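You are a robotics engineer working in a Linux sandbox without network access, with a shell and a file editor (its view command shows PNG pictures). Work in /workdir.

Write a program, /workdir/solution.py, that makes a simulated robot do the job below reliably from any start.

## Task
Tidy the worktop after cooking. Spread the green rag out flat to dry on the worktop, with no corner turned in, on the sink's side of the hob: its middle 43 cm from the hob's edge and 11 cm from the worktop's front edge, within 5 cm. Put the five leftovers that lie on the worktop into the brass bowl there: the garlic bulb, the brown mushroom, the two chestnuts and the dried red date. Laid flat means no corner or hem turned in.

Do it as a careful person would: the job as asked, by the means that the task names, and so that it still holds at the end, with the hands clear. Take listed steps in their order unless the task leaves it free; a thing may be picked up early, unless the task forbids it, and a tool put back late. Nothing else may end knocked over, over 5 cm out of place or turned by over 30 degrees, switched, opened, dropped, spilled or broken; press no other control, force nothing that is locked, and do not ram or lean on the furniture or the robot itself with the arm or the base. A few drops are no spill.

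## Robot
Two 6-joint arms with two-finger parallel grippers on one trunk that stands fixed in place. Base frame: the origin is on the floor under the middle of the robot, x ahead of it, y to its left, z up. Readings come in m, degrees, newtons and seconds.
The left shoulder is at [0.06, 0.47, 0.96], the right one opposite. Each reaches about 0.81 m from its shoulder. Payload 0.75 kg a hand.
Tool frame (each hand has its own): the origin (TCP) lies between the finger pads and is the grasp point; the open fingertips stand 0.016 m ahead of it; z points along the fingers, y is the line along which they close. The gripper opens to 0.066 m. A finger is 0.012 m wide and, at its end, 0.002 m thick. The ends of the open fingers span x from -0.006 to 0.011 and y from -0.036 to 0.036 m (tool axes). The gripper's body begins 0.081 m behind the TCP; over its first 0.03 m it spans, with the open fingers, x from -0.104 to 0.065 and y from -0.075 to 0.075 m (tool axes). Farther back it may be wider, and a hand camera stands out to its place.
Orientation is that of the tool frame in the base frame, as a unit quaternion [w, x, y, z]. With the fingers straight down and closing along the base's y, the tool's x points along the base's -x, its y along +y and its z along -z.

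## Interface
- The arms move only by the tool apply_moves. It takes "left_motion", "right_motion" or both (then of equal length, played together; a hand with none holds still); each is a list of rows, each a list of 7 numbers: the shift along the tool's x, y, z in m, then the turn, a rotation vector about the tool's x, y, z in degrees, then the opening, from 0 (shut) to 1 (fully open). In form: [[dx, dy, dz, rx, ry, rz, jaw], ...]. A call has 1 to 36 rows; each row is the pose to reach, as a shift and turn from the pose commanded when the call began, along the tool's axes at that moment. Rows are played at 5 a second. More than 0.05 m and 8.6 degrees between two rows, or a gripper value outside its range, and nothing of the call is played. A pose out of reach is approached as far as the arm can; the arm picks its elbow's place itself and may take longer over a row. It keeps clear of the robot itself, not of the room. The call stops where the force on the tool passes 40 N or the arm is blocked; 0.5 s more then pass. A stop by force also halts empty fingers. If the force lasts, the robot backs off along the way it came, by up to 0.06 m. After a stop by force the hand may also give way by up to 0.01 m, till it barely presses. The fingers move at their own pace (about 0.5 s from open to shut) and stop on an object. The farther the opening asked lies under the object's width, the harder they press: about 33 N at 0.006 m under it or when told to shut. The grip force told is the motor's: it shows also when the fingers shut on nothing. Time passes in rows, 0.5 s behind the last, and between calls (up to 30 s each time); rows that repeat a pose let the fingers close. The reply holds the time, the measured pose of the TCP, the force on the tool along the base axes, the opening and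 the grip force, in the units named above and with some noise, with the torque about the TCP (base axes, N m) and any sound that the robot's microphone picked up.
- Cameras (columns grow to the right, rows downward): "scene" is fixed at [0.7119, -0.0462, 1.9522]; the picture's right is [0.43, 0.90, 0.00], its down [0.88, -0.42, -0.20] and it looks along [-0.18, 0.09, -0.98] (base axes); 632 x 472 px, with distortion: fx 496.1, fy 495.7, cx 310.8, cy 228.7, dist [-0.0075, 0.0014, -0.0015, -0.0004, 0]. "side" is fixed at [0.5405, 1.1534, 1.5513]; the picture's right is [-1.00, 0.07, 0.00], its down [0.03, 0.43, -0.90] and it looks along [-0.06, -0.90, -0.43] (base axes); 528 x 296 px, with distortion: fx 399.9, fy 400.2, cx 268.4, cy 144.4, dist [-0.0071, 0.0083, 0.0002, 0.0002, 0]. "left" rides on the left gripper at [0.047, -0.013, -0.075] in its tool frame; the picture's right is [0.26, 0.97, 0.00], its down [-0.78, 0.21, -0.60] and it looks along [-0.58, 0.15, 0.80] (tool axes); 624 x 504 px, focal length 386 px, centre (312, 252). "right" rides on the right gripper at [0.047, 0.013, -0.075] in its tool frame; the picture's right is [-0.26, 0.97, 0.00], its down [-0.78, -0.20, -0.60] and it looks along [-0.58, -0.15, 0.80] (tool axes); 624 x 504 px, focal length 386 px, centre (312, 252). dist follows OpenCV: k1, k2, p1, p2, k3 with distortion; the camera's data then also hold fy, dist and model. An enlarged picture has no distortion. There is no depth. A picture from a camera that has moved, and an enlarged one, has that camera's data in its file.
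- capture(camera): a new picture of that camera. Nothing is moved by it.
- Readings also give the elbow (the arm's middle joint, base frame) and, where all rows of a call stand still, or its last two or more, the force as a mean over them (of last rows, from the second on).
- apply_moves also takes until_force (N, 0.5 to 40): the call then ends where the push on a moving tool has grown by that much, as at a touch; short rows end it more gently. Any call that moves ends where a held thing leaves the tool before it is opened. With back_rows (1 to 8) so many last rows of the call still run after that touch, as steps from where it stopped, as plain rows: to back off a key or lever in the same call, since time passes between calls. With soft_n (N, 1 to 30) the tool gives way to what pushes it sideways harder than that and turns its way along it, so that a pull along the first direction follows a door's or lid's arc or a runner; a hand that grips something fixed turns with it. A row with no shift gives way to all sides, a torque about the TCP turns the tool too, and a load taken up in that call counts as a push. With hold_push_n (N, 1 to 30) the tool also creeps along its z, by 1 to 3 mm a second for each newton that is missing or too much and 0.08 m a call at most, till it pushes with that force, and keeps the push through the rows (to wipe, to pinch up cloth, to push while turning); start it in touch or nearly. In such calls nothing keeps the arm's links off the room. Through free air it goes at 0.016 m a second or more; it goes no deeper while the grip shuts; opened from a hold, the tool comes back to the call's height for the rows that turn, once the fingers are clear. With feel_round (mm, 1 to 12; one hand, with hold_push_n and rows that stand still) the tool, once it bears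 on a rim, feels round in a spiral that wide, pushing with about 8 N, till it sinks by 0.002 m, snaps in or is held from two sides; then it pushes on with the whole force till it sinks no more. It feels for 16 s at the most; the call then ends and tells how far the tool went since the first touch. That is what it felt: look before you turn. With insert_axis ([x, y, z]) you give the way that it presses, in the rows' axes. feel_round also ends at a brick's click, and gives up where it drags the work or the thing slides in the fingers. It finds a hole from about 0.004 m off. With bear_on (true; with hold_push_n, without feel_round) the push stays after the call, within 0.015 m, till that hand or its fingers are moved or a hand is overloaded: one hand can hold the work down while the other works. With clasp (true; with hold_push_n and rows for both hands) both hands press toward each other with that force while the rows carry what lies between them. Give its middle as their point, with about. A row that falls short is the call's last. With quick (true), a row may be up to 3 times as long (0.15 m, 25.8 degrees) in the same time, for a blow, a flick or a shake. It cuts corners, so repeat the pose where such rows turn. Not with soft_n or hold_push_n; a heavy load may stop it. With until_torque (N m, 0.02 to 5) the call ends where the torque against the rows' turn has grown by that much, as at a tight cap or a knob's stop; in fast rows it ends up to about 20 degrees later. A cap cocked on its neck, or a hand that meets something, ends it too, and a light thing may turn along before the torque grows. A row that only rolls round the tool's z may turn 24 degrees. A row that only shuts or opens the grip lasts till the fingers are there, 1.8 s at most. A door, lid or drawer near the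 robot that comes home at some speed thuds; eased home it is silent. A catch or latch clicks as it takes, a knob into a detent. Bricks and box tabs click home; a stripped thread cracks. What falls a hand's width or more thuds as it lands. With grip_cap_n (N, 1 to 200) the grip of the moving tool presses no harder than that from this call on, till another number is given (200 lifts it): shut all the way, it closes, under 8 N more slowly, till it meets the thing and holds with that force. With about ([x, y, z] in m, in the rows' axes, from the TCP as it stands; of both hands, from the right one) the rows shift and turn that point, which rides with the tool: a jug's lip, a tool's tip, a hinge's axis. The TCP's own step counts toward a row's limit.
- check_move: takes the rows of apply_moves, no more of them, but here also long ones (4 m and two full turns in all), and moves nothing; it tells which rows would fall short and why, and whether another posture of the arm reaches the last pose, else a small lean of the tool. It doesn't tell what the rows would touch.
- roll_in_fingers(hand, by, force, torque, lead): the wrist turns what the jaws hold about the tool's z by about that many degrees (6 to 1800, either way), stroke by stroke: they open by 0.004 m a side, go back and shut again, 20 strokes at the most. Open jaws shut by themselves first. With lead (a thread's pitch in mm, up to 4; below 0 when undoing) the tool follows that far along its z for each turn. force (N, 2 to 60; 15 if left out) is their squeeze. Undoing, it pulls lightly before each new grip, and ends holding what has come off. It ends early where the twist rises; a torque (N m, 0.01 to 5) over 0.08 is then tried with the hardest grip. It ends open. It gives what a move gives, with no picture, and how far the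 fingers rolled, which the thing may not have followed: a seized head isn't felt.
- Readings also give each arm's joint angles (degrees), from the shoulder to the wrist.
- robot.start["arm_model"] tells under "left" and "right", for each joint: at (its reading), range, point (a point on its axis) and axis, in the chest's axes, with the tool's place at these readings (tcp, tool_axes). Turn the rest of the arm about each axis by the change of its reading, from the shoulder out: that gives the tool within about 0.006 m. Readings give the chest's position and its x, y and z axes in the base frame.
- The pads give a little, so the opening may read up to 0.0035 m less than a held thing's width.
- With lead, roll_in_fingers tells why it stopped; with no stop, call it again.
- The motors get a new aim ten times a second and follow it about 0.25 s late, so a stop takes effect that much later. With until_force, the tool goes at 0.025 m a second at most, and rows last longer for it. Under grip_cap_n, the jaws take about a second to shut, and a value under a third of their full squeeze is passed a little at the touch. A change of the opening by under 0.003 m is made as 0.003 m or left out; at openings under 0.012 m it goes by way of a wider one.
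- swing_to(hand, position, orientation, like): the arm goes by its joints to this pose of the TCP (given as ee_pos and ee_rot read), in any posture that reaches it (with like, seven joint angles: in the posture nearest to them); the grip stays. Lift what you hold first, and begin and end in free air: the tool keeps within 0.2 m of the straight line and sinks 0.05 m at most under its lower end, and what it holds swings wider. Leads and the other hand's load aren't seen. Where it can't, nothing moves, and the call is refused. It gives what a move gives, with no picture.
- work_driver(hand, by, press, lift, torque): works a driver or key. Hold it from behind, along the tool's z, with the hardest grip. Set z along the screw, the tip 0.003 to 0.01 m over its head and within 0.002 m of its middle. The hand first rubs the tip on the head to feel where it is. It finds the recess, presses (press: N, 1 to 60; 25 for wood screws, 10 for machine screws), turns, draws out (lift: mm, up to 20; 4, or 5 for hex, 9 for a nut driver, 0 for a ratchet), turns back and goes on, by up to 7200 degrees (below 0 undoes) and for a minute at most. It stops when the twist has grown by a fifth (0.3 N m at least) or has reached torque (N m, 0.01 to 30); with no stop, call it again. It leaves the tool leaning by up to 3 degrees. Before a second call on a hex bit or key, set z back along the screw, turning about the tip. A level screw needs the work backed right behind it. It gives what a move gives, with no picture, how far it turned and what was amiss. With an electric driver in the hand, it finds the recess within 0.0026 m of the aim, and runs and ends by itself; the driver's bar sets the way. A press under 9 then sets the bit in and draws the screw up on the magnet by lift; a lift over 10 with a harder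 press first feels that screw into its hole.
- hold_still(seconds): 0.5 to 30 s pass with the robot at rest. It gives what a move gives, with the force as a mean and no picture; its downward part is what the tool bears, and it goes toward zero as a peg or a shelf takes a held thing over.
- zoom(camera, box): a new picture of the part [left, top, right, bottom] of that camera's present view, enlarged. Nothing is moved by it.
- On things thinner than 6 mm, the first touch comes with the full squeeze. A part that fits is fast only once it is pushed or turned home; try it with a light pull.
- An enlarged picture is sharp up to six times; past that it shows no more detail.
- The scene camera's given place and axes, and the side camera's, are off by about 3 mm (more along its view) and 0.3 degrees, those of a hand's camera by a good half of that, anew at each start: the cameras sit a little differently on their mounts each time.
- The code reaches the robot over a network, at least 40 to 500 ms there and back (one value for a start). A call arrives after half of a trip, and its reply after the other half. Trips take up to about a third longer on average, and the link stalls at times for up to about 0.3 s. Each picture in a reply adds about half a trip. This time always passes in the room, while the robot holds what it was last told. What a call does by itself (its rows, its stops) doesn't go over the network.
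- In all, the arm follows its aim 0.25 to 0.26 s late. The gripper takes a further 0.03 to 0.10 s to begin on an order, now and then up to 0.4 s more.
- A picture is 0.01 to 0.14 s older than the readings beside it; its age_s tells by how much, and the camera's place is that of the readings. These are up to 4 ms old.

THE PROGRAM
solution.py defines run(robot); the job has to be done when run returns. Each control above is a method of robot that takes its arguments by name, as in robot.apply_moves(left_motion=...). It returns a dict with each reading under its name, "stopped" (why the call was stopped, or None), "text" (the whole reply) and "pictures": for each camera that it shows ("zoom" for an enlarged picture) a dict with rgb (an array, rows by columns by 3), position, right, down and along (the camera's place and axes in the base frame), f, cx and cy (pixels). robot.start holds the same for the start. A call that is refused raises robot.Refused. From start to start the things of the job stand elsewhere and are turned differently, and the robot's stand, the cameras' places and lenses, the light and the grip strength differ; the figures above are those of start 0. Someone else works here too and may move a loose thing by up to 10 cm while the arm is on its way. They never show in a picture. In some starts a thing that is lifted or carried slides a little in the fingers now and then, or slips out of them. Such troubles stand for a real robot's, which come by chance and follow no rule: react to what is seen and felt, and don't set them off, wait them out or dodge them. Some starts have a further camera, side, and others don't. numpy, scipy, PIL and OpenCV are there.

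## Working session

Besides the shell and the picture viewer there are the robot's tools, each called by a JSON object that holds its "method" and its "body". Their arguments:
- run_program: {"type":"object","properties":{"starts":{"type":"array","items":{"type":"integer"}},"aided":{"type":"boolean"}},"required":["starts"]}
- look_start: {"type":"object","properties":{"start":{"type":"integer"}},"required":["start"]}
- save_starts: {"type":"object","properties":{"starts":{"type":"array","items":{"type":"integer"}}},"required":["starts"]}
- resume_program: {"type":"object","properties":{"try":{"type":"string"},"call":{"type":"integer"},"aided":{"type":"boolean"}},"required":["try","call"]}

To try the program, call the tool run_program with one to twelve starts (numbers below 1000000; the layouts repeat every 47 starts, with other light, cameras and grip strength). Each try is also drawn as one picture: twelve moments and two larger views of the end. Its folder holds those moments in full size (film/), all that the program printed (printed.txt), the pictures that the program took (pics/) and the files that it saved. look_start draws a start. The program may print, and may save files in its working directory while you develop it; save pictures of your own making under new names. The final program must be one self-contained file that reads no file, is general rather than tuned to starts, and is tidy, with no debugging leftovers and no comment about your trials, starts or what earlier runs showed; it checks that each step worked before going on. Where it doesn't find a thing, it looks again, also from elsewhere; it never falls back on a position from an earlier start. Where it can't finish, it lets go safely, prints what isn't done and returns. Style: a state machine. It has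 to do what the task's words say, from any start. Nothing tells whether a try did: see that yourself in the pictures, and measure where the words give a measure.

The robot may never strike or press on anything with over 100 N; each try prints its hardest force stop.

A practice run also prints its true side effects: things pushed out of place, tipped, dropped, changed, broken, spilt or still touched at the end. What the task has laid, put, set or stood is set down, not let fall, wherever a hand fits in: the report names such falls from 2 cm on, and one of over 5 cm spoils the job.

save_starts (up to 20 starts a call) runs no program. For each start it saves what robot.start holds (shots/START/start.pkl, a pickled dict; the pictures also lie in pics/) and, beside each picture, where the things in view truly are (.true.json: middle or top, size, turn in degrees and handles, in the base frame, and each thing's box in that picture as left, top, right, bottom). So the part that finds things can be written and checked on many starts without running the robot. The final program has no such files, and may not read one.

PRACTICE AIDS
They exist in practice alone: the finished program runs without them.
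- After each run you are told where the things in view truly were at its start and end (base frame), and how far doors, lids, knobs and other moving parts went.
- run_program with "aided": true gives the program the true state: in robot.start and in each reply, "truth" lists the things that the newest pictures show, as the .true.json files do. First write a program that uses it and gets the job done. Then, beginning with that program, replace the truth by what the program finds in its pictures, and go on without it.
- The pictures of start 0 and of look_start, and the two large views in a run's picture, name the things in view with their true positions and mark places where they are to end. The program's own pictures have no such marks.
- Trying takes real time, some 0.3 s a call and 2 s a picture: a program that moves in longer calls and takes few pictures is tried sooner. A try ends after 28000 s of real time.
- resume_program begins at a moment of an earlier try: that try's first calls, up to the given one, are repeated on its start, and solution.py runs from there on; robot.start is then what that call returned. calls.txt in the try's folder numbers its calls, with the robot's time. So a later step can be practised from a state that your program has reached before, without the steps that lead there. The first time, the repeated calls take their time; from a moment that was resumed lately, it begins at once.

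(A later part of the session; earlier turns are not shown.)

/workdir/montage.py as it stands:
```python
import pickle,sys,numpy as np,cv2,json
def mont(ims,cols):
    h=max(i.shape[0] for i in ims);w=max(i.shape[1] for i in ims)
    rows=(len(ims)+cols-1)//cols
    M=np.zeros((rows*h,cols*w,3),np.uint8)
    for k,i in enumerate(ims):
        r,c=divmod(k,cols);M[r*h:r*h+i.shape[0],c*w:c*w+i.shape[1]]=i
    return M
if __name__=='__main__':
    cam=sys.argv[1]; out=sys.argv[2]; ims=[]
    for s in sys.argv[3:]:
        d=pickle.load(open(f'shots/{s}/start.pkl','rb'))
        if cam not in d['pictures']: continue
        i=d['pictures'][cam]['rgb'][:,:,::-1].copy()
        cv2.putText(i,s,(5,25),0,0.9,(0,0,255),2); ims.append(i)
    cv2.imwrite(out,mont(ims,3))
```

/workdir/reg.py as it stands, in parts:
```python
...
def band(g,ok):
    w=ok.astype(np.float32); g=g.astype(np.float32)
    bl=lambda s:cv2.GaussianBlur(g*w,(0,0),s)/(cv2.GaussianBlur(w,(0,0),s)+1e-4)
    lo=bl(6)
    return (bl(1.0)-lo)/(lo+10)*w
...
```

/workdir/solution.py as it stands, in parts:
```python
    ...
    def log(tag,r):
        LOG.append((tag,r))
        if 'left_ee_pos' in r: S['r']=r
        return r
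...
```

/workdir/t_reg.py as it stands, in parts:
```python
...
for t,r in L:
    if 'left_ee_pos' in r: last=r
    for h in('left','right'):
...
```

```bash
cd /workdir; mkdir -p src; cat > src/a_geometry.py <<'E'
"""Tidies the worktop: lays the rag out at its place, then puts the leftovers into the bowl."""
import cv2
import numpy as np
from scipy.optimize import least_squares
from scipy.spatial.transform import Rotation

HANDS = ("left", "right")
UP = np.array([0.0, 0.0, 1.0])
TOP = 0.88                  # height of the worktop


# ---------------------------------------------------------------- geometry

def rotation(vector):
    return Rotation.from_rotvec(vector).as_matrix()


def rotation_vector(matrix):
    return Rotation.from_matrix(matrix).as_rotvec()


def heading(degrees):
    return np.array([np.cos(np.radians(degrees)), np.sin(np.radians(degrees))])


def tool_axes(yaw, tilt):
    """Fingers closing level, their tips leaning by tilt from straight down toward yaw."""
    (c, s), (down, out) = heading(yaw), heading(tilt)
    y, z = np.array([-s, c, 0.0]), np.array([out * c, out * s, -down])
    return np.stack([np.cross(y, z), y, z], axis=1)


def above(xy, height):
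    return np.array([xy[0], xy[1], TOP + height])


def camera_axes(picture):
    return np.stack([picture["right"], picture["down"], picture["along"]], axis=1)


def moved_camera(picture, position, axes):
    return dict(picture, position=position, right=axes[:, 0], down=axes[:, 1], along=axes[:, 2])


def project(picture, points):
    """The pixels at which a picture shows points of the base frame."""
    local = (np.asarray(points, float) - picture["position"]) @ camera_axes(picture)
    depth = np.maximum(local[..., 2], 1e-3)
    x, y = local[..., 0] / depth, local[..., 1] / depth
    if picture.get("dist") is not None:
        k1, k2, p1, p2, k3 = picture["dist"]
        r = x * x + y * y
        gain = 1 + r * (k1 + r * (k2 + r * k3))
        x, y = (x * gain + 2 * p1 * x * y + p2 * (r + 2 * x * x),
                y * gain + 2 * p2 * x * y + p1 * (r + 2 * y * y))
    return np.stack([picture["cx"] + picture["f"] * x,
                     picture["cy"] + picture.get("fy", picture["f"]) * y], axis=-1)


class Sheet:
    """A level grid over the worktop; rows run along x, columns along y."""

    def __init__(self, low, high, cell=0.001, height=0.0):
        self.low, self.cell = np.array(low, float), cell
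        counts = np.round((np.array(high) - self.low) / cell).astype(int)
        self.xy = self.place(np.moveaxis(np.indices(counts), 0, -1))
        self.points = np.dstack([self.xy, np.full(counts, TOP + height)])

    def place(self, index):
        return self.low + self.cell * np.asarray(index, float)

    def index(self, xy):
        return np.round((np.asarray(xy) - self.low) / self.cell).astype(int)

    def view(self, picture, image=None):
        """The picture as seen from straight above, where it is valid, and the pixels used."""
        image = picture["rgb"] if image is None else image
        pixels = project(picture, self.points).astype(np.float32)
        seen = np.all((pixels > 1) & (pixels < np.array(image.shape[1::-1]) - 2), axis=-1)
        return cv2.remap(image, pixels, None, cv2.INTER_LINEAR), seen, pixels


def disc(radius):
    return cv2.getStructuringElement(cv2.MORPH_ELLIPSE, (2 * radius + 1, 2 * radius + 1))


def opened(mask, radius):
    return cv2.morphologyEx(mask.astype(np.uint8), cv2.MORPH_OPEN, disc(radius)) > 0


def closed(mask, radius):
    return cv2.morphologyEx(mask.astype(np.uint8), cv2.MORPH_CLOSE, disc(radius)) > 0


def grown(mask, radius):
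    return cv2.dilate(mask.astype(np.uint8), disc(radius)) > 0


def blurred(image, sigma):
    return cv2.GaussianBlur(np.asarray(image, np.float32), (0, 0), sigma)


def gray(picture):
    return cv2.cvtColor(picture["rgb"], cv2.COLOR_RGB2GRAY)

E
cat > src/b_speckles.py <<'E'

# ---------------------------------------------------------------- where a hand truly is

class SpeckleMap:
    """The worktop's speckles as the scene camera sees them; locates a hand's camera on them."""

    PATCH, STRIDE = 14, 14

    def __init__(self, sheet, pictures):
        self.sheet = sheet
        total, weights = 0.0, 1e-9
        for picture in pictures:
            view, seen, _ = sheet.view(picture, gray(picture))
            weight = (picture["f"] / 1000) ** 4
            total, weights = total + weight * self.speckles(view, seen), weights + weight * seen
        self.pattern = (total / weights).astype(np.float32)

    @staticmethod
    def speckles(view, seen):
        fine, coarse = (blurred(view * seen, s) / (blurred(seen, s) + 1e-4) for s in (1, 6))
        return (fine - coarse) / (coarse + 10) * seen

    def matches(self, picture, reach):
        """Points of the worktop and the pixels that show them, sought within reach cells."""
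        image = blurred(gray(picture), 0.8)
        fingers = grown(opened(blurred(image, 2) < 0.4 * np.percentile(image, 85), 10), 4)
        view, seen, pixels = self.sheet.view(picture, image)
        rays = self.sheet.points - picture["position"]
        seen &= self.sheet.view(picture, fingers.astype(np.uint8))[0] == 0
        seen &= np.sum(rays ** 2, axis=-1) < 0.003 * picture["f"] * -rays[..., 2]
        pattern, half = self.speckles(view, seen), self.PATCH
        whole = cv2.erode(seen.astype(np.uint8), np.ones((2 * half + 1,) * 2), borderValue=0)
        points, shown = [], []
        for i, j in np.argwhere(whole[::self.STRIDE, ::self.STRIDE]) * self.STRIDE:
            patch = pattern[i - half:i + half + 1, j - half:j + half + 1]
            if patch.std() < 0.015:
                continue
            a, b = max(0, i - half - reach), max(0, j - half - reach)
            area = self.pattern[a:i + half + reach + 1, b:j + half + reach + 1]
            score = cv2.matchTemplate(area, patch, cv2.TM_CCOEFF_NORMED)
            _, best, _, (v, u) = cv2.minMaxLoc(score)
            if best < 0.5 or not (0 < u < score.shape[0] - 1 and 0 < v < score.shape[1] - 1):
                continue
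            before = np.array([score[u - 1, v], score[u, v - 1]])
            after = np.array([score[u + 1, v], score[u, v + 1]])
            peak = [a + half + u, b + half + v] + (after - before) / (4 * best - 2 * (before + after) + 1e-9)
            points.append(above(self.sheet.place(peak), 0))
            shown.append(pixels[i, j])
        return np.array(points), np.array(shown, float)

    @staticmethod
    def fitted(picture, points, pixels):
        sights = np.c_[(pixels - [picture["cx"], picture["cy"]]) / picture["f"], np.ones(len(pixels))]
        sights = sights / np.linalg.norm(sights, axis=1, keepdims=True) @ camera_axes(picture).T

        def misses(change):
            rays = points - picture["position"] - change[:3]
            lengths = np.linalg.norm(rays, axis=1, keepdims=True)
            return ((sights @ rotation(change[3:]).T - rays / lengths) / (0.0004 / lengths + 0.001)).ravel()

        change = least_squares(misses, np.zeros(6), loss="cauchy", x_scale=[0.01] * 3 + [0.05] * 3).x
        return moved_camera(picture, picture["position"] + change[:3],
                            rotation(change[3:]) @ camera_axes(picture))

    def locate(self, picture, reach):
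        """The picture with its camera's true pose, or None if the speckles don't match."""
        for reach, tolerance in ((reach, 8), (6, 2.5)):
            points, pixels = self.matches(picture, reach)
            if len(points) < 20:
                return None
            _, agree = cv2.findHomography(points[:, :2] * 1000, pixels, cv2.RANSAC, tolerance)
            if agree is None or agree.sum() < 18:
                return None
            agree = agree.ravel() > 0
            picture = self.fitted(picture, points[agree], pixels[agree])
        return picture

E
cat > src/c_arm.py <<'E'

# ---------------------------------------------------------------- the arms

JOINTS = [0, 1, 3, 4, 5, 6]
FULL_OPENING = 0.066


class Halted(Exception):
    """A move ended before its last row."""


class Arm:
    """One arm, moved in true poses: it allows for its joints' friction and their misreading."""

    def __init__(self, robot, hand):
        self.robot, self.hand = robot, hand
        model, chest = robot.start["arm_model"][hand], np.array(robot.start["chest position"])
        self.rest = np.radians(model["at"])[JOINTS]
        self.limits = np.radians(model["range"])[JOINTS]
        self.pivots = np.array(model["point"])[JOINTS] + chest
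        self.axes = np.array(model["axis"])[JOINTS]
        self.axes /= np.linalg.norm(self.axes, axis=1, keepdims=True)
        self.rest_place = np.array(model["tcp"]) + chest
        self.rest_axes = Rotation.from_matrix(np.transpose(model["tool_axes"])).as_matrix()
        self.shoulder = self.pivots[1]
        # The command leads the reading by lag; a joint moves only at either end of its band.
        self.lag = np.zeros(6)
        self.band = np.radians([[-0.25, -2.0, -0.6, -0.3, -0.45, -0.3], [0.25, 0.55, 0.6, 0.3, 0.45, 0.3]])
        # What the reading misses: six joint angles and a shift, with their covariance.
        self.error = np.zeros(9)
        self.doubt = np.diag(np.r_[np.radians([0.5, 0.7, 0.7, 4, 3, 3]), [0.005] * 3] ** 2)
        self.jaw = FULL_OPENING
        self.read(robot.start)
        self.sighted_at = self.angles

    def forward(self, angles):
        """The tool's place, its axes and the Jacobian at these joint angles."""
        turn, shift, axes, pivots = np.eye(3), np.zeros(3), [], []
        for joint, axis, pivot in zip(rotation(self.axes * (angles - self.rest)[:, None]), self.axes, self.pivots):
            axes.append(turn @ axis)
            pivots.append(turn @ pivot + shift)
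            shift, turn = shift + turn @ (pivot - joint @ pivot), turn @ joint
        place = turn @ self.rest_place + shift
        return place, turn @ self.rest_axes, np.c_[np.cross(axes, place - np.array(pivots)), axes].T

    def inverse(self, place, axes, angles):
        for _ in range(30):
            at, turned, jacobian = self.forward(angles)
            miss = np.r_[place - at, rotation_vector(axes @ turned.T)]
            if np.abs(miss).max() < 1e-5:
                break
            step = np.linalg.solve(jacobian.T @ jacobian + 1e-5 * np.eye(6), jacobian.T @ miss)
            angles = angles + step * min(1.0, 0.3 / np.abs(step).max())
            angles[2] = max(angles[2], np.radians(12))
        return angles

    def read(self, reply):
        w, x, y, z = reply[self.hand + "_ee_rot"]
        self.read_pose = np.array(reply[self.hand + "_ee_pos"]), Rotation.from_quat([x, y, z, w]).as_matrix()
        self.angles = self.inverse(*self.read_pose, np.radians(reply[self.hand + "_joint angles"])[JOINTS])
        self.opening = reply[self.hand + "_opening"]
        self.reply = reply

    @property
    def pose(self):
        place, axes, _ = self.forward(self.angles + self.error[:6])
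        return place + self.error[6:], axes

    def look(self, speckles):
        """Corrects the arm's pose from its camera; gives the picture, or None if it can't be placed."""
        picture = self.robot.capture(camera=self.hand)["pictures"][self.hand]
        (read_place, read_axes), (place, axes) = self.read_pose, self.pose
        mount = read_axes.T @ (picture["position"] - read_place)
        aim = read_axes.T @ camera_axes(picture)
        expected = moved_camera(picture, place + axes @ mount, axes @ aim)
        found = speckles.locate(expected, 45 if self.doubt[3, 3] > np.radians(2) ** 2 else 18)
        if found is None:
            found = speckles.locate(expected, 60)
        if found is None:
            return None
        true_axes = Rotation.from_matrix(camera_axes(found) @ aim.T).as_matrix()
        true_place = found["position"] - true_axes @ mount
        DEBUG("look", self.hand, true_place.round(4), "surprise mm", ((true_place - place) * 1000).round(1), "deg", np.degrees(axes.T @ rotation_vector(true_axes @ axes.T)).round(1))
        self.correct(true_place, true_axes)
        return found

    def correct(self, true_place, true_axes):
        """A Kalman update of the reading's error."""
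        drift = 0.3 + min(1.0, np.linalg.norm(self.angles - self.sighted_at))
        self.doubt += np.diag((drift * np.r_[np.radians([0.1, 0.1, 0.1, 0.6, 0.4, 0.4]), [0.001] * 3]) ** 2)
        noise = np.diag(np.r_[[0.0002] * 3, [0.001] * 3] ** 2)
        before = self.error
        for _ in range(3):
            place, axes, jacobian = self.forward(self.angles + self.error[:6])
            effect = np.c_[jacobian, np.eye(6, 3)]
            miss = np.r_[true_place - place - self.error[6:], rotation_vector(true_axes @ axes.T)]
            gain = self.doubt @ effect.T @ np.linalg.inv(effect @ self.doubt @ effect.T + noise)
            self.error = before + gain @ (miss + effect @ (self.error - before))
        self.doubt = self.doubt - gain @ effect @ self.doubt
        self.sighted_at = self.angles

    def course(self, poses, pace):
        """Readings of the joints along straight lines through true poses, one for each row."""
        (place, axes), angles, course = self.pose, self.angles + self.error[:6], []
        for goal, goal_axes in poses:
            turn = rotation_vector(goal_axes @ axes.T)
            rows = int(np.ceil(max(np.linalg.norm(goal - place) / pace, np.linalg.norm(turn) / np.radians(5), 1e-3)))
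            for part in np.arange(1, rows + 1) / rows:
                angles = self.inverse(place + part * (goal - place) - self.error[6:], rotation(part * turn) @ axes, angles)
                course.append(angles - self.error[:6])
            place, axes = goal, goal_axes
        return course

    def move(self, *poses, pace=0.02, jaw=None, **options):
        """Goes through true poses, pace metres a row, with the fingers told to open by jaw."""
        self.jaw = self.jaw if jaw is None else jaw
        course = self.course(poses, pace)
        for first in range(0, len(course), 24):
            self.play(course[first:first + 24], options)

    def play(self, course, options):
        start, reached, lag = self.angles + self.lag, self.angles, self.lag
        commands, ways = [start], np.zeros(6)
        for angles in course:
            moving = np.abs(angles - reached) > np.radians(0.06)
            ways = np.where(moving, np.sign(angles - reached), ways)
            lag = np.where(moving, np.where(ways > 0, self.band[1], self.band[0]), lag)
            reached = np.where(moving, angles, reached)
            (a, a_axes, _), (b, b_axes, _) = self.forward(commands[-1]), self.forward(reached + lag)
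            parts = int(max(np.linalg.norm(b - a) / 0.045, np.linalg.norm(rotation_vector(b_axes @ a_axes.T)) / np.radians(8))) + 1
            commands += list(np.linspace(commands[-1], reached + lag, parts + 1)[1:])
        commands = commands[:37]
        place, axes, _ = self.forward(start)
        rows = []
        for command in commands[1:]:
            to, to_axes, _ = self.forward(command)
            rows.append([*(axes.T @ (to - place)), *np.degrees(rotation_vector(axes.T @ to_axes))])
        before = self.angles
        stopped = self.send(rows, options)
        self.lag = np.zeros(6) if stopped else commands[-1] - self.angles
        DEBUG("move", self.hand, len(rows), "t", self.reply["t"], "miss mm", ((self.forward(self.angles)[0] - self.forward(course[-1])[0]) * 1000).round(1), "ways", ways, "lag", np.degrees(self.lag).round(2), "F", self.reply[self.hand + "_wrist_force"], stopped)
        if stopped:
            raise Halted(stopped)
        self.learn_friction(ways, self.angles - before)

    def learn_friction(self, ways, travel):
        for joint in range(6):
            low, high = self.band[:, joint]
            lag = self.lag[joint]
            if ways[joint] * travel[joint] > np.radians(0.3):
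                end = int(ways[joint] > 0)
                self.band[end, joint] += 0.5 * (lag - self.band[end, joint])
                self.band[1 - end, joint] += 0.2 * (lag - (high if end else low))
            else:
                self.band[:, joint] += max(0.0, lag - high) + min(0.0, lag - low)
            self.band[:, joint] = np.sort(self.band[:, joint])

    def send(self, rows, options):
        jaw = float(np.clip(self.jaw / FULL_OPENING, 0, 1))
        motion = [[*map(float, row), jaw] for row in rows]
        self.read(self.robot.apply_moves(**{self.hand + "_motion": motion}, **options))
        return self.reply["stopped"]

    def settle(self, pose, within=0.0012, tries=4, **options):
        """Moves to a true pose and corrects what friction leaves over."""
        for _ in range(tries):
            self.move(pose, **options)
            if np.linalg.norm(self.pose[0] - pose[0]) < within:
                break

    def grip(self, jaw, rows=3, **options):
        self.jaw = jaw
        before = self.angles
        stopped = self.send([[0.0] * 6] * rows, options)
        self.lag = self.lag - (self.angles - before)
        return stopped

E
cat > src/z_debug.py <<'E'

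import pickle
np.set_printoptions(suppress=True, linewidth=220)
def DEBUG(*a): print(*a)
class Rec:
    def __init__(s, robot):
        s._r = robot; s.start = robot.start; s.Refused = robot.Refused; s.log = [("start", {}, robot.start)]; s.t = 0
    def __getattr__(s, n):
        f = getattr(s._r, n)
        def g(**k):
            r = f(**k); s.log.append((n, k, r)); return r
        return g
    def save(s): pickle.dump(s.log, open("log.pkl", "wb"))
E
cat > exp/e2.py <<'E'
def zoom_at(robot,cam,p,half):
    pic=robot.start['pictures'][cam]; u,v=project(pic,p); d=np.linalg.norm(p-pic['position']); r=half*pic['f']/d
    h,w=pic['rgb'].shape[:2]
    return robot.zoom(camera=cam,box=[int(max(0,u-r)),int(max(0,v-r*h/w)),int(min(w,u+r)),int(min(h,v+r*h/w))])['pictures']['zoom']
def truth(r,name): return [t for t in r['truth'] if name in t['name']]
def run(robot):
    robot=Rec(robot)
    try: go(robot)
    finally: robot.save()
def go(robot):
    sheet=Sheet((0.42,-0.5),(0.9,0.5))
    pics=[robot.start['pictures']['scene']]+[zoom_at(robot,'scene',above((0.62,y),0),0.25) for y in (0.25,0,-0.25)]
    M=SpeckleMap(sheet,pics)
    zoom_at(robot,'side',above((0.515,-0.114),0.03),0.14)
    zoom_at(robot,'side',above((0.6,-0.05),0.02),0.14)
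    L=Arm(robot,'left'); L.look(M)
    L.settle((above((0.56,0.26),0.10),tool_axes(0,0)),jaw=0.04); L.look(M)
    zoom_at(robot,'side',above((0.56,0.26),0.17),0.24)
    L.settle((above((0.56,0.26),0.10),tool_axes(-90,0)),jaw=0.066); L.look(M)
    zoom_at(robot,'side',above((0.56,0.26),0.17),0.24)
    R=tool_axes(-30,15); xy=np.array([0.555,0.255])
    L.settle((above(xy,0.05),R),jaw=0.05); L.look(M)
    L.settle((above(xy,0.025),R),pace=0.008); L.look(M)
    for h in (0.02,0.016,0.012,0.008):
        L.move((above(xy,h),R),pace=0.004); L.look(M)
    zoom_at(robot,'side',above(xy,0.03),0.14)
    for k in range(1,5):
        p=xy+np.array([0.005,-0.052])*k
        try: L.move((above(p,0.008),tool_axes(-30-2*k,15+3*k)),pace=0.008)
        except Halted as e: print(e)
        L.look(M); r=robot.capture(camera='scene'); print(truth(r,'rag'))
    L.move((above(p,0.06),L.pose[1]),pace=0.008);L.look(M)
    L.move((above((0.4,0.3),0.2),tool_axes(-30,0)))
    r=robot.capture(camera='scene'); print(truth(r,'rag'))
E
cat > mk.sh <<'E'
#!/bin/bash
# development build: the library parts, the debugging helpers and one experiment
cd /workdir; cat $(ls src/[a-y]_*.py) src/z_debug.py "$@" > solution.py; python3 -m py_compile solution.py
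E
chmod +x mk.sh; ./mk.sh exp/e2.py
```

```text
(no output)
```

{"method": "run_program", "body": {"starts": [43], "aided": true}}

```text
start 43: the program ran to its end; ended at 46 s after 47 calls; force stops 1, the hardest at 40 N; side effects: none; picture: runs/005_start43/film.png
truly, at the start (base frame, m): green rag middle [0.56, 0.299, 0.881], its own corners [[0.495, 0.359, 0.881], [0.528, 0.216, 0.881], [0.625, 0.239, 0.881], [0.591, 0.381, 0.881]], 100% lying open; worktop top [0.64, -0.1, 0.88], turned -90.0 degrees; dried jujube middle [0.485, -0.275, 0.888], turned -90.0 degrees; brass bowl middle [0.515, -0.114, 0.908], turned -90.0 degrees; garlic bulb middle [0.556, -0.227, 0.898], turned 45.0 degrees; shiitake mushroom middle [0.626, -0.048, 0.897], turned -84.0 degrees; chestnut middle [0.485, 0.075, 0.89], turned -90.0 degrees; chestnut middle [0.485, 0.13, 0.89], turned -90.0 degrees
truly, at the end (base frame, m): green rag middle [0.575, 0.114, 0.881], its own corners [[0.542, 0.197, 0.881], [0.513, 0.052, 0.881], [0.609, 0.032, 0.881], [0.638, 0.176, 0.881]], 100% lying open; worktop top [0.64, -0.1, 0.88], turned -90.0 degrees; dried jujube middle [0.485, -0.275, 0.888], turned -90.0 degrees; brass bowl middle [0.515, -0.114, 0.908], turned -90.0 degrees; garlic bulb middle [0.556, -0.227, 0.898], turned 45.0 degrees; shiitake mushroom middle [0.626, -0.048, 0.897], turned -84.0 degrees; chestnut middle [0.485, 0.075, 0.89], turned -90.0 degrees; chestnut middle [0.485, 0.13, 0.89], turned -90.0 degrees
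truly, parts that move: tap lever turns from 0 (shut) to 55 (open) degrees: 0 at the start, 0 to 0 on the way, 0 at the end; top kitchen drawer slides from 0 (shut) to 400 (open) mm: 0 at the start, 0 to 0 on the way, 0 at the end
 [ 1.  1. -1.  1.  1.  1.] lag [ 1.26  4.54  0.58 -0.24  0.45 -0.01] F [-16.1, 15.5, 24.9] None
look left [0.5715 0.1562 0.9012] surprise mm [-0.1 -0.3 -0.1] deg [-0. -0. -0.]
[{'name': 'green rag', 'centre': [0.581, 0.201, 0.881], 'corners': [[0.644, 0.138, 0.881], [0.615, 0.282, 0.881], [0.519, 0.265, 0.881], [0.547, 0.119, 0.88]], 'top_z': 0.886, 'own_corners': [[0.519, 0.265, 0.881], [0.547, 0.119, 0.88], [0.644, 0.138, 0.881], [0.615, 0.282, 0.881]], 'lies_open': 1.0}]
move left 8 t 36.8 miss mm [ 4.9  1.3 13.4] ways [ 1.  1. -1. -1.  1.  1.] lag [ 1.1   4.72  1.3   0.01  0.2  -0.44] F [-20.2, 21.5, 23.7] None
look left [0.5747 0.0998 0.9016] surprise mm [-0.2 -0.4  0.3] deg [0. 0. 0.]
[{'name': 'green rag', 'centre': [0.588, 0.144, 0.881], 'corners': [[0.648, 0.079, 0.881], [0.625, 0.224, 0.881], [0.528, 0.21, 0.881], [0.55, 0.063, 0.88]], 'top_z': 0.886, 'own_corners': [[0.528, 0.21, 0.881], [0.55, 0.063, 0.88], [0.648, 0.079, 0.881], [0.625, 0.224, 0.881]], 'lies_open': 1.0}]
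move left 7 t 39.3 miss mm [ 2.1 11.5 13.9] ways [ 1.  1. -1. -1.  1.  1.] lag [0. 0. 0. 0. 0. 0.] F [23.2, -19.1, 4.7] stopped in row 7 (left hand): the force on the tool passed its limit at 40 N (the readings are from after the stop); the commanded pose is now the measured one
stopped in row 7 (left hand): the force on the tool passed its limit at 40 N (the readings are from after the stop); the commanded pose is now the measured one
look left [0.5776 0.0581 0.9017] surprise mm [ 0.4 -0.4 -0.2] deg [-0.   0.  -0.1]
[{'name': 'green rag', 'centre': [0.593, 0.102, 0.881], 'corners': [[0.651, 0.035, 0.881], [0.632, 0.18, 0.881], [0.534, 0.169, 0.881], [0.553, 0.022, 0.88]], 'top_z': 0.886, 'own_corners': [[0.534, 0.169, 0.881], [0.553, 0.022, 0.88], [0.651, 0.035, 0.881], [0.632, 0.18, 0.881]], 'lies_open': 1.0}]
move left 6 t 41.6 miss mm [ -6.5   3.2 -38. ] ways [ 1.  1. -1. -1.  1.  1.] lag [ 0.79  2.3  -1.26 -0.08  0.54  0.2 ] F [-20.8, 20.0, 2.0] None
look left [0.5686 0.05   0.9021] surprise mm [ 0.1 -0.3  0.1] deg [0.1 0.  0. ]
move left 18 t 46.2 miss mm [  0.9   1.9 -10.8] ways [-1. -1.  1. -1.  1. -1.] lag [ 0.53 -0.64  0.31 -0.38  0.19  0.44] F [14.0, -7.2, 3.7] None
[{'name': 'green rag', 'centre': [0.575, 0.114, 0.881], 'corners': [[0.638, 0.176, 0.881], [0.542, 0.197, 0.881], [0.513, 0.052, 0.881], [0.609, 0.032, 0.881]], 'top_z': 0.886, 'own_corners': [[0.542, 0.197, 0.881], [0.513, 0.052, 0.881], [0.609, 0.032, 0.881], [0.638, 0.176, 0.881]], 'lies_open': 1.0}]
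```

```bash
cd /workdir; cut -c1-190 runs/005_start43/printed.txt | grep -v "^\[" | head -40; python3 -c "
import pickle,cv2,montage
L=pickle.load(open('runs/005_start43/log.pkl','rb'))
z=[r['pictures']['zoom']['rgb'][:,:,::-1] for t,k,r in L if t=='zoom' and k['camera']=='side']
z=[cv2.resize(i,None,fx=1.6,fy=1.6,interpolation=cv2.INTER_CUBIC) for i in z]
cv2.imwrite('v/a.png',montage.mont(z,2))
"
```

```text
look left [0.2609 0.125  1.1258] surprise mm [-4.2  5.3  3.4] deg [ 0.3  0.6 -1.7]
move left 18 t 6.0 miss mm [-0.6  1.  -1.1] ways [-1.  1. -1. -1.  1. -1.] lag [-0.02  0.57 -0.85 -0.7   0.38 -0.58] F [-26.8, 10.9, -8.3] None
move left 1 t 6.8 miss mm [ 2.2 -1.7 -0.2] ways [ 1.  0. -1. -1. -1. -1.] lag [ 0.34 -0.13  0.48 -0.83 -0.71 -0.2 ] F [-20.0, 8.3, -4.5] None
move left 1 t 7.7 miss mm [ 0.2 -0.4 -4.1] ways [ 0. -1.  1. -1. -1.  1.] lag [ 0.3  -2.02  0.04 -0.92 -0.01  0.28] F [31.4, -13.5, 6.7] None
move left 1 t 8.6 miss mm [-1.2  0.8 -1.8] ways [ 0.  0. -1. -1.  1.  0.] lag [ 0.29 -2.05 -0.53 -0.82  0.11  0.19] F [-1.8, 1.0, -9.0] None
look left [0.5612 0.2619 0.9761] surprise mm [ 2.4  1.1 -2.1] deg [-0.1  0.1  0. ]
move left 19 t 13.6 miss mm [ 0.  -0.9 -1.5] ways [ 1. -1.  1.  1. -1. -1.] lag [ 0.27 -2.3   0.53 -0.38 -0.48 -0.38] F [5.3, -2.6, -3.8] None
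move left 1 t 14.4 miss mm [ 0.6  0.4 -1. ] ways [ 0. -1.  1. -1. -1. -1.] lag [ 0.3  -2.31  0.5  -0.75 -0.38 -0.02] F [11.9, -4.0, -2.4] None
move left 1 t 15.4 miss mm [-2.9  0.5  1.5] ways [ 0. -1.  0.  1.  1.  1.] lag [ 0.29 -1.85 -0.11 -0.33 -0.11  0.14] F [-3.5, 1.7, -7.8] None
move left 1 t 16.3 miss mm [ 0.3 -0.4  0.1] ways [ 0.  1. -1. -1. -1. -1.] lag [ 0.27  0.3  -0.07 -0.85 -0.58 -0.11] F [-22.6, 8.9, -5.3] None
look left [0.5593 0.2573 0.9803] surprise mm [-1.  -2.3  0.2] deg [-0.1  0.1  0.1]
move left 13 t 20.4 miss mm [-0.3  0.7  0.3] ways [ 1. -1.  1. -1. -1.  1.] lag [ 0.39 -1.97  0.39 -0.86 -0.53  0.43] F [21.3, -8.6, -0.1] None
look left [0.5548 0.2578 0.93  ] surprise mm [ 0.1  2.1 -0.3] deg [ 0.  -0.  -0.1]
move left 4 t 22.3 miss mm [-0.4 -0.8  0.3] ways [ 1.  1.  1.  0. -1.  1.] lag [ 0.23  0.44  0.44 -0.65 -0.56  0.09] F [4.0, -1.3, 6.3] None
look left [0.5546 0.2542 0.9053] surprise mm [ 0.  -0.1 -0. ] deg [0. 0. 0.]
move left 2 t 23.7 miss mm [-0.  -1.1  1. ] ways [-1.  1.  1.  1. -1. -1.] lag [-0.15  0.49  0.5  -0.36 -0.52 -0.06] F [0.3, -0.6, 7.1] None
look left [0.5547 0.2538 0.9008] surprise mm [-0.3 -0.1 -0.2] deg [-0. -0.  0.]
move left 2 t 25.1 miss mm [ 1.6 -1.3  4.6] ways [-1.  1.  1. -1. -1.  1.] lag [-0.15  0.85  0.64 -1.08 -0.32  0.5 ] F [5.7, -2.2, 12.0] None
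look left [0.5565 0.2537 0.9008] surprise mm [-0.1  0.   0.2] deg [-0. -0.  0.]
move left 3 t 26.7 miss mm [ 2.6 -1.4  8.8] ways [ 0.  1.  1. -1. -1.  1.] lag [-0.16  1.58  0.91 -1.06 -0.2   0.34] F [10.2, -6.0, 19.6] None
look left [0.5573 0.2534 0.9011] surprise mm [-0.3 -0.2  0.4] deg [-0. -0. -0.]
move left 4 t 28.5 miss mm [ 3.2 -1.7 13. ] ways [ 0.  1.  1.  0. -1. -1.] lag [-0.12  2.82  1.03 -1.14  0.14  0.  ] F [10.6, -4.2, 28.2] None
look left [0.5578 0.2534 0.9012] surprise mm [-0.4  0.1  0.3] deg [-0. -0.  0.]
move left 7 t 31.1 miss mm [ 7.6  5.5 13.8] ways [ 1.  1. -1. -1. -1.  1.] lag [ 0.83  3.89  0.72 -0.3   0.07 -0.51] F [-15.9, 13.0, 23.5] None
look left [0.5679 0.2081 0.9017] surprise mm [ 0.3 -0.4 -0.1] deg [-0.  0. -0.]
move left 8 t 33.9 miss mm [ 6.6  5.5 13.4] ways [ 1.  1. -1.  1.  1.  1.] lag [ 1.26  4.54  0.58 -0.24  0.45 -0.01] F [-16.1, 15.5, 24.9] None
look left [0.5715 0.1562 0.9012] surprise mm [-0.1 -0.3 -0.1] deg [-0. -0. -0.]
move left 8 t 36.8 miss mm [ 4.9  1.3 13.4] ways [ 1.  1. -1. -1.  1.  1.] lag [ 1.1   4.72  1.3   0.01  0.2  -0.44] F [-20.2, 21.5, 23.7] None
look left [0.5747 0.0998 0.9016] surprise mm [-0.2 -0.4  0.3] deg [0. 0. 0.]
move left 7 t 39.3 miss mm [ 2.1 11.5 13.9] ways [ 1.  1. -1. -1.  1.  1.] lag [0. 0. 0. 0. 0. 0.] F [23.2, -19.1, 4.7] stopped in row 7 (left hand): the force on the tool passed its limit a
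stopped in row 7 (left hand): the force on the tool passed its limit at 40 N (the readings are from after the stop); the commanded pose is now the measured one
look left [0.5776 0.0581 0.9017] surprise mm [ 0.4 -0.4 -0.2] deg [-0.   0.  -0.1]
move left 6 t 41.6 miss mm [ -6.5   3.2 -38. ] ways [ 1.  1. -1. -1.  1.  1.] lag [ 0.79  2.3  -1.26 -0.08  0.54  0.2 ] F [-20.8, 20.0, 2.0] None
look left [0.5686 0.05   0.9021] surprise mm [ 0.1 -0.3  0.1] deg [0.1 0.  0. ]
move left 18 t 46.2 miss mm [  0.9   1.9 -10.8] ways [-1. -1.  1. -1.  1. -1.] lag [ 0.53 -0.64  0.31 -0.38  0.19  0.44] F [14.0, -7.2, 3.7] None
```

View /workdir/v/a.png

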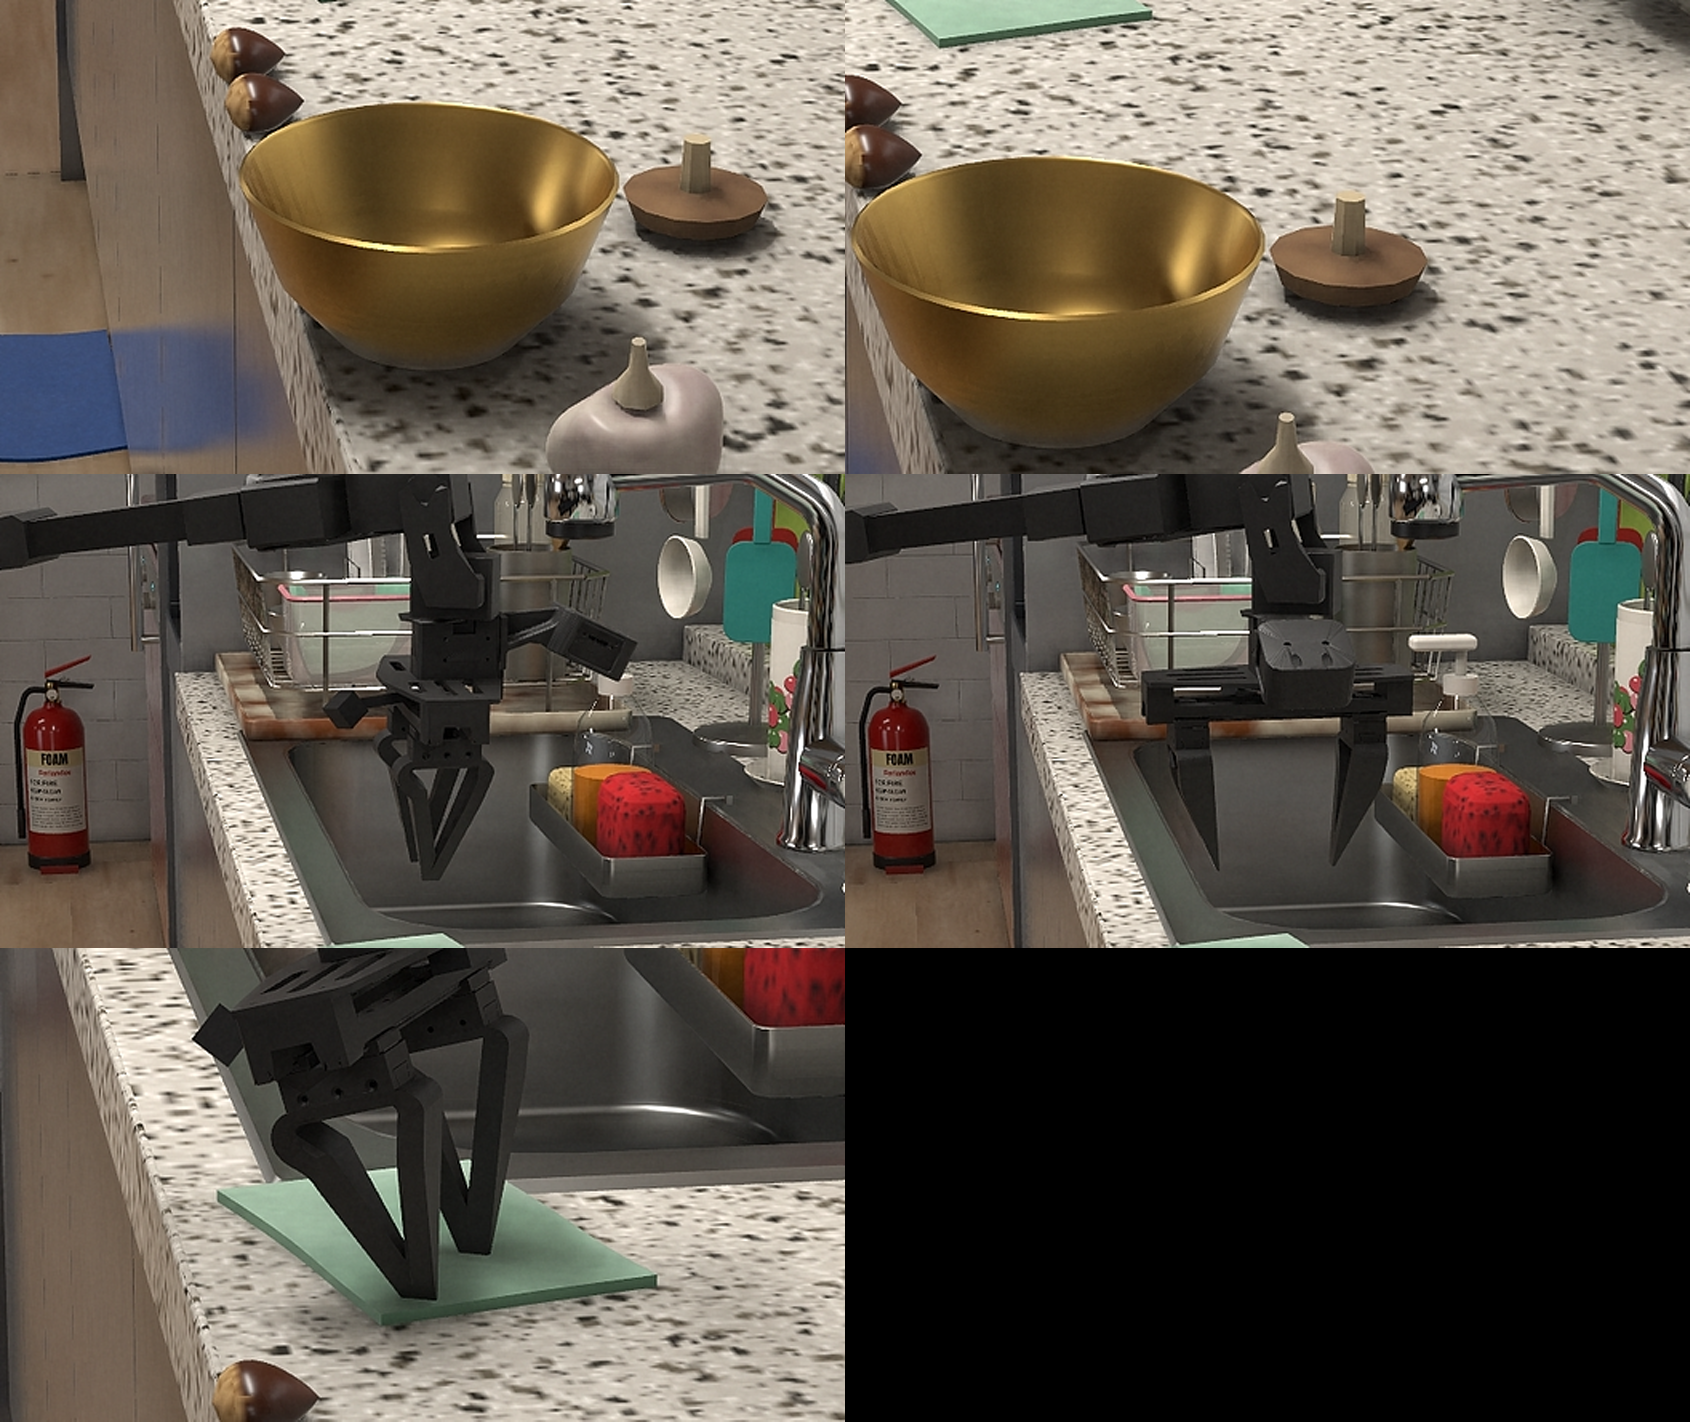

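```bash
cd /workdir; cat > lib.py <<'E'
import glob
exec(''.join(open(f).read() for f in sorted(glob.glob('/workdir/src/[a-y]_*.py')))+open('/workdir/src/z_debug.py').read())
E
cat > t_shape.py <<'E'
from lib import *
import montage
L=pickle.load(open('runs/005_start43/log.pkl','rb'))
sheet=Sheet((0.42,-0.5),(0.9,0.5))
M=SpeckleMap(sheet,[L[0][2]['pictures']['scene']]+[r['pictures']['zoom'] for t,k,r in L if t=='zoom' and k['camera']=='scene'])
Z=[(i,r['pictures']['zoom']) for i,(t,k,r) in enumerate(L) if t=='zoom' and k['camera']=='side']
f=M.locate(Z[1][1],30); print(f['position']-Z[1][1]['position'])
fix=lambda p:moved_camera(p,f['position'],camera_axes(f))
def toolpose(i):
    j=max(k for k in range(i) if L[k][0]=='capture' and 'left' in L[k][2]['pictures'])
    r=[x[2] for x in L[:j] if 'left_ee_pos' in x[2]][-1]
    p=L[j][2]['pictures']['left'];q=M.locate(p,45)
    D=camera_axes(q)@camera_axes(p).T;w,x,y,z=r['left_ee_rot']
    return q['position']+D@(np.array(r['left_ee_pos'])-p['position']),D@Rotation.from_quat([x,y,z,w]).as_matrix(),r['left_opening']
def rect(p,o,a,b,ra,rb,s=5):
    A,B=np.meshgrid(np.arange(*ra,0.001/s),np.arange(*rb,0.001/s))
    uv=project(p,o+A[...,None]*a+B[...,None]*b).astype(np.float32)
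    im=cv2.remap(p['rgb'],uv,None,cv2.INTER_CUBIC)[:,:,::-1]
    im=(255*(im/255.)**0.6).astype(np.uint8).copy()
    for v in np.arange(np.ceil(ra[0]*100),ra[1]*100):
        x=int((v/100-ra[0])*1000*s);im[::4,x:x+1]=(0,0,255);cv2.putText(im,str(int(v)),(x+2,12),0,0.45,(0,255,255))
    for v in np.arange(np.ceil(rb[0]*100),rb[1]*100):
        y=int((v/100-rb[0])*1000*s);im[y:y+1,::4]=(0,0,255);cv2.putText(im,str(int(v)),(2,y-2),0,0.45,(0,255,255))
    return im
P,R,o=toolpose(Z[2][0]);print(o)
a=rect(fix(Z[2][1]),P-R[:,1]*(o/2+0.008),R[:,0],R[:,2],(-0.045,0.075),(-0.11,0.025))
P,R,o=toolpose(Z[3][0]);print(o)
b=rect(fix(Z[3][1]),P,R[:,1],R[:,2],(-0.02,0.085),(-0.11,0.025))
p=fix(Z[0][1]); im=cv2.resize(p['rgb'][:,:,::-1],None,fx=2,fy=2,interpolation=cv2.INTER_CUBIC)
C=np.array([0.515,-0.114])+[0.0,0.0]
# centre from the rim as seen by the side camera
t=np.linspace(0,2*np.pi,120)
best=None
def ring(c,r,h): return (project(p,np.c_[c[0]+r*np.cos(t),c[1]+r*np.sin(t),np.full(120,TOP+h)])+0.5)*2-0.5
p0=Z[0][1]
import sys
C=C+np.array(eval(sys.argv[1]))
for r,h in [(0.062,0.056),(0.056,0.036),(0.050,0.022),(0.040,0.009),(0.030,0.0)]:
    for u,v in ring(C,r,h): cv2.circle(im,(int(u),int(v)),1,(255,0,0),-1)
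cv2.imwrite('v/a.png',montage.mont([a,b,im[60:520,250:850]],3))
E
python3 t_shape.py "[0,0]"
```

```text
[-0.00929068 -0.0035536   0.00193948]
0.04
0.0659
```

View /workdir/v/a.png

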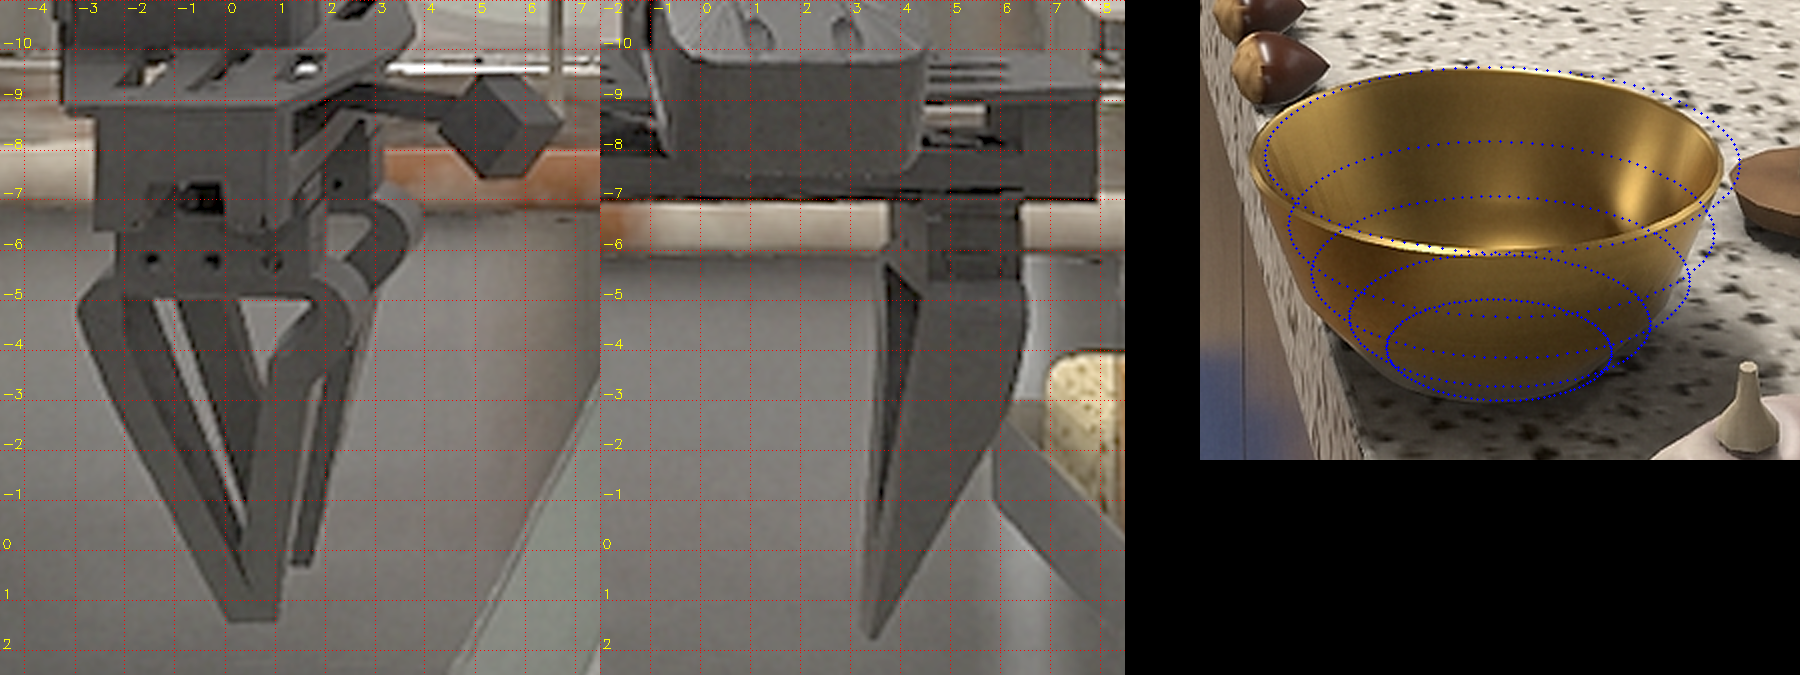

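```bash
cd /workdir; cat > t_tips.py <<'E'
from lib import *
import os,montage
S=sorted(map(int,os.listdir('shots')))
out=[]
for h in HANDS:
    ims=[];acc=0
    for s in S:
        d=pickle.load(open(f'shots/{s}/start.pkl','rb'));p=d['pictures'][h]
        acc=acc+gray(p).astype(float)/len(S)
        if len(ims)<1:
            w,x,y,z=d[h+'_ee_rot'];R=Rotation.from_quat([x,y,z,w]).as_matrix();P=np.array(d[h+'_ee_pos'])
            uv=project(p,P+np.array([[x,y,0.016] for x in(0,0.011) for y in(-.033,.033)])@R.T)
        ims.append(p['f'])
    print(h,min(ims),max(ims),uv.round(1).tolist())
    im=cv2.cvtColor(np.clip(acc*2,0,255).astype(np.uint8),cv2.COLOR_GRAY2BGR)
    for u,v in uv: cv2.circle(im,(int(u),int(v)),2,(0,0,255),-1)
    out.append(im)
cv2.imwrite('v/a.png',montage.mont(out,2))
E
python3 t_tips.py
```

```text
left 386.1 386.1 [[185.0, 159.6], [426.9, 216.9], [188.1, 116.8], [444.9, 182.0]]
right 386.1 386.1 [[196.9, 221.3], [435.2, 164.9], [179.1, 187.2], [431.9, 123.2]]
```

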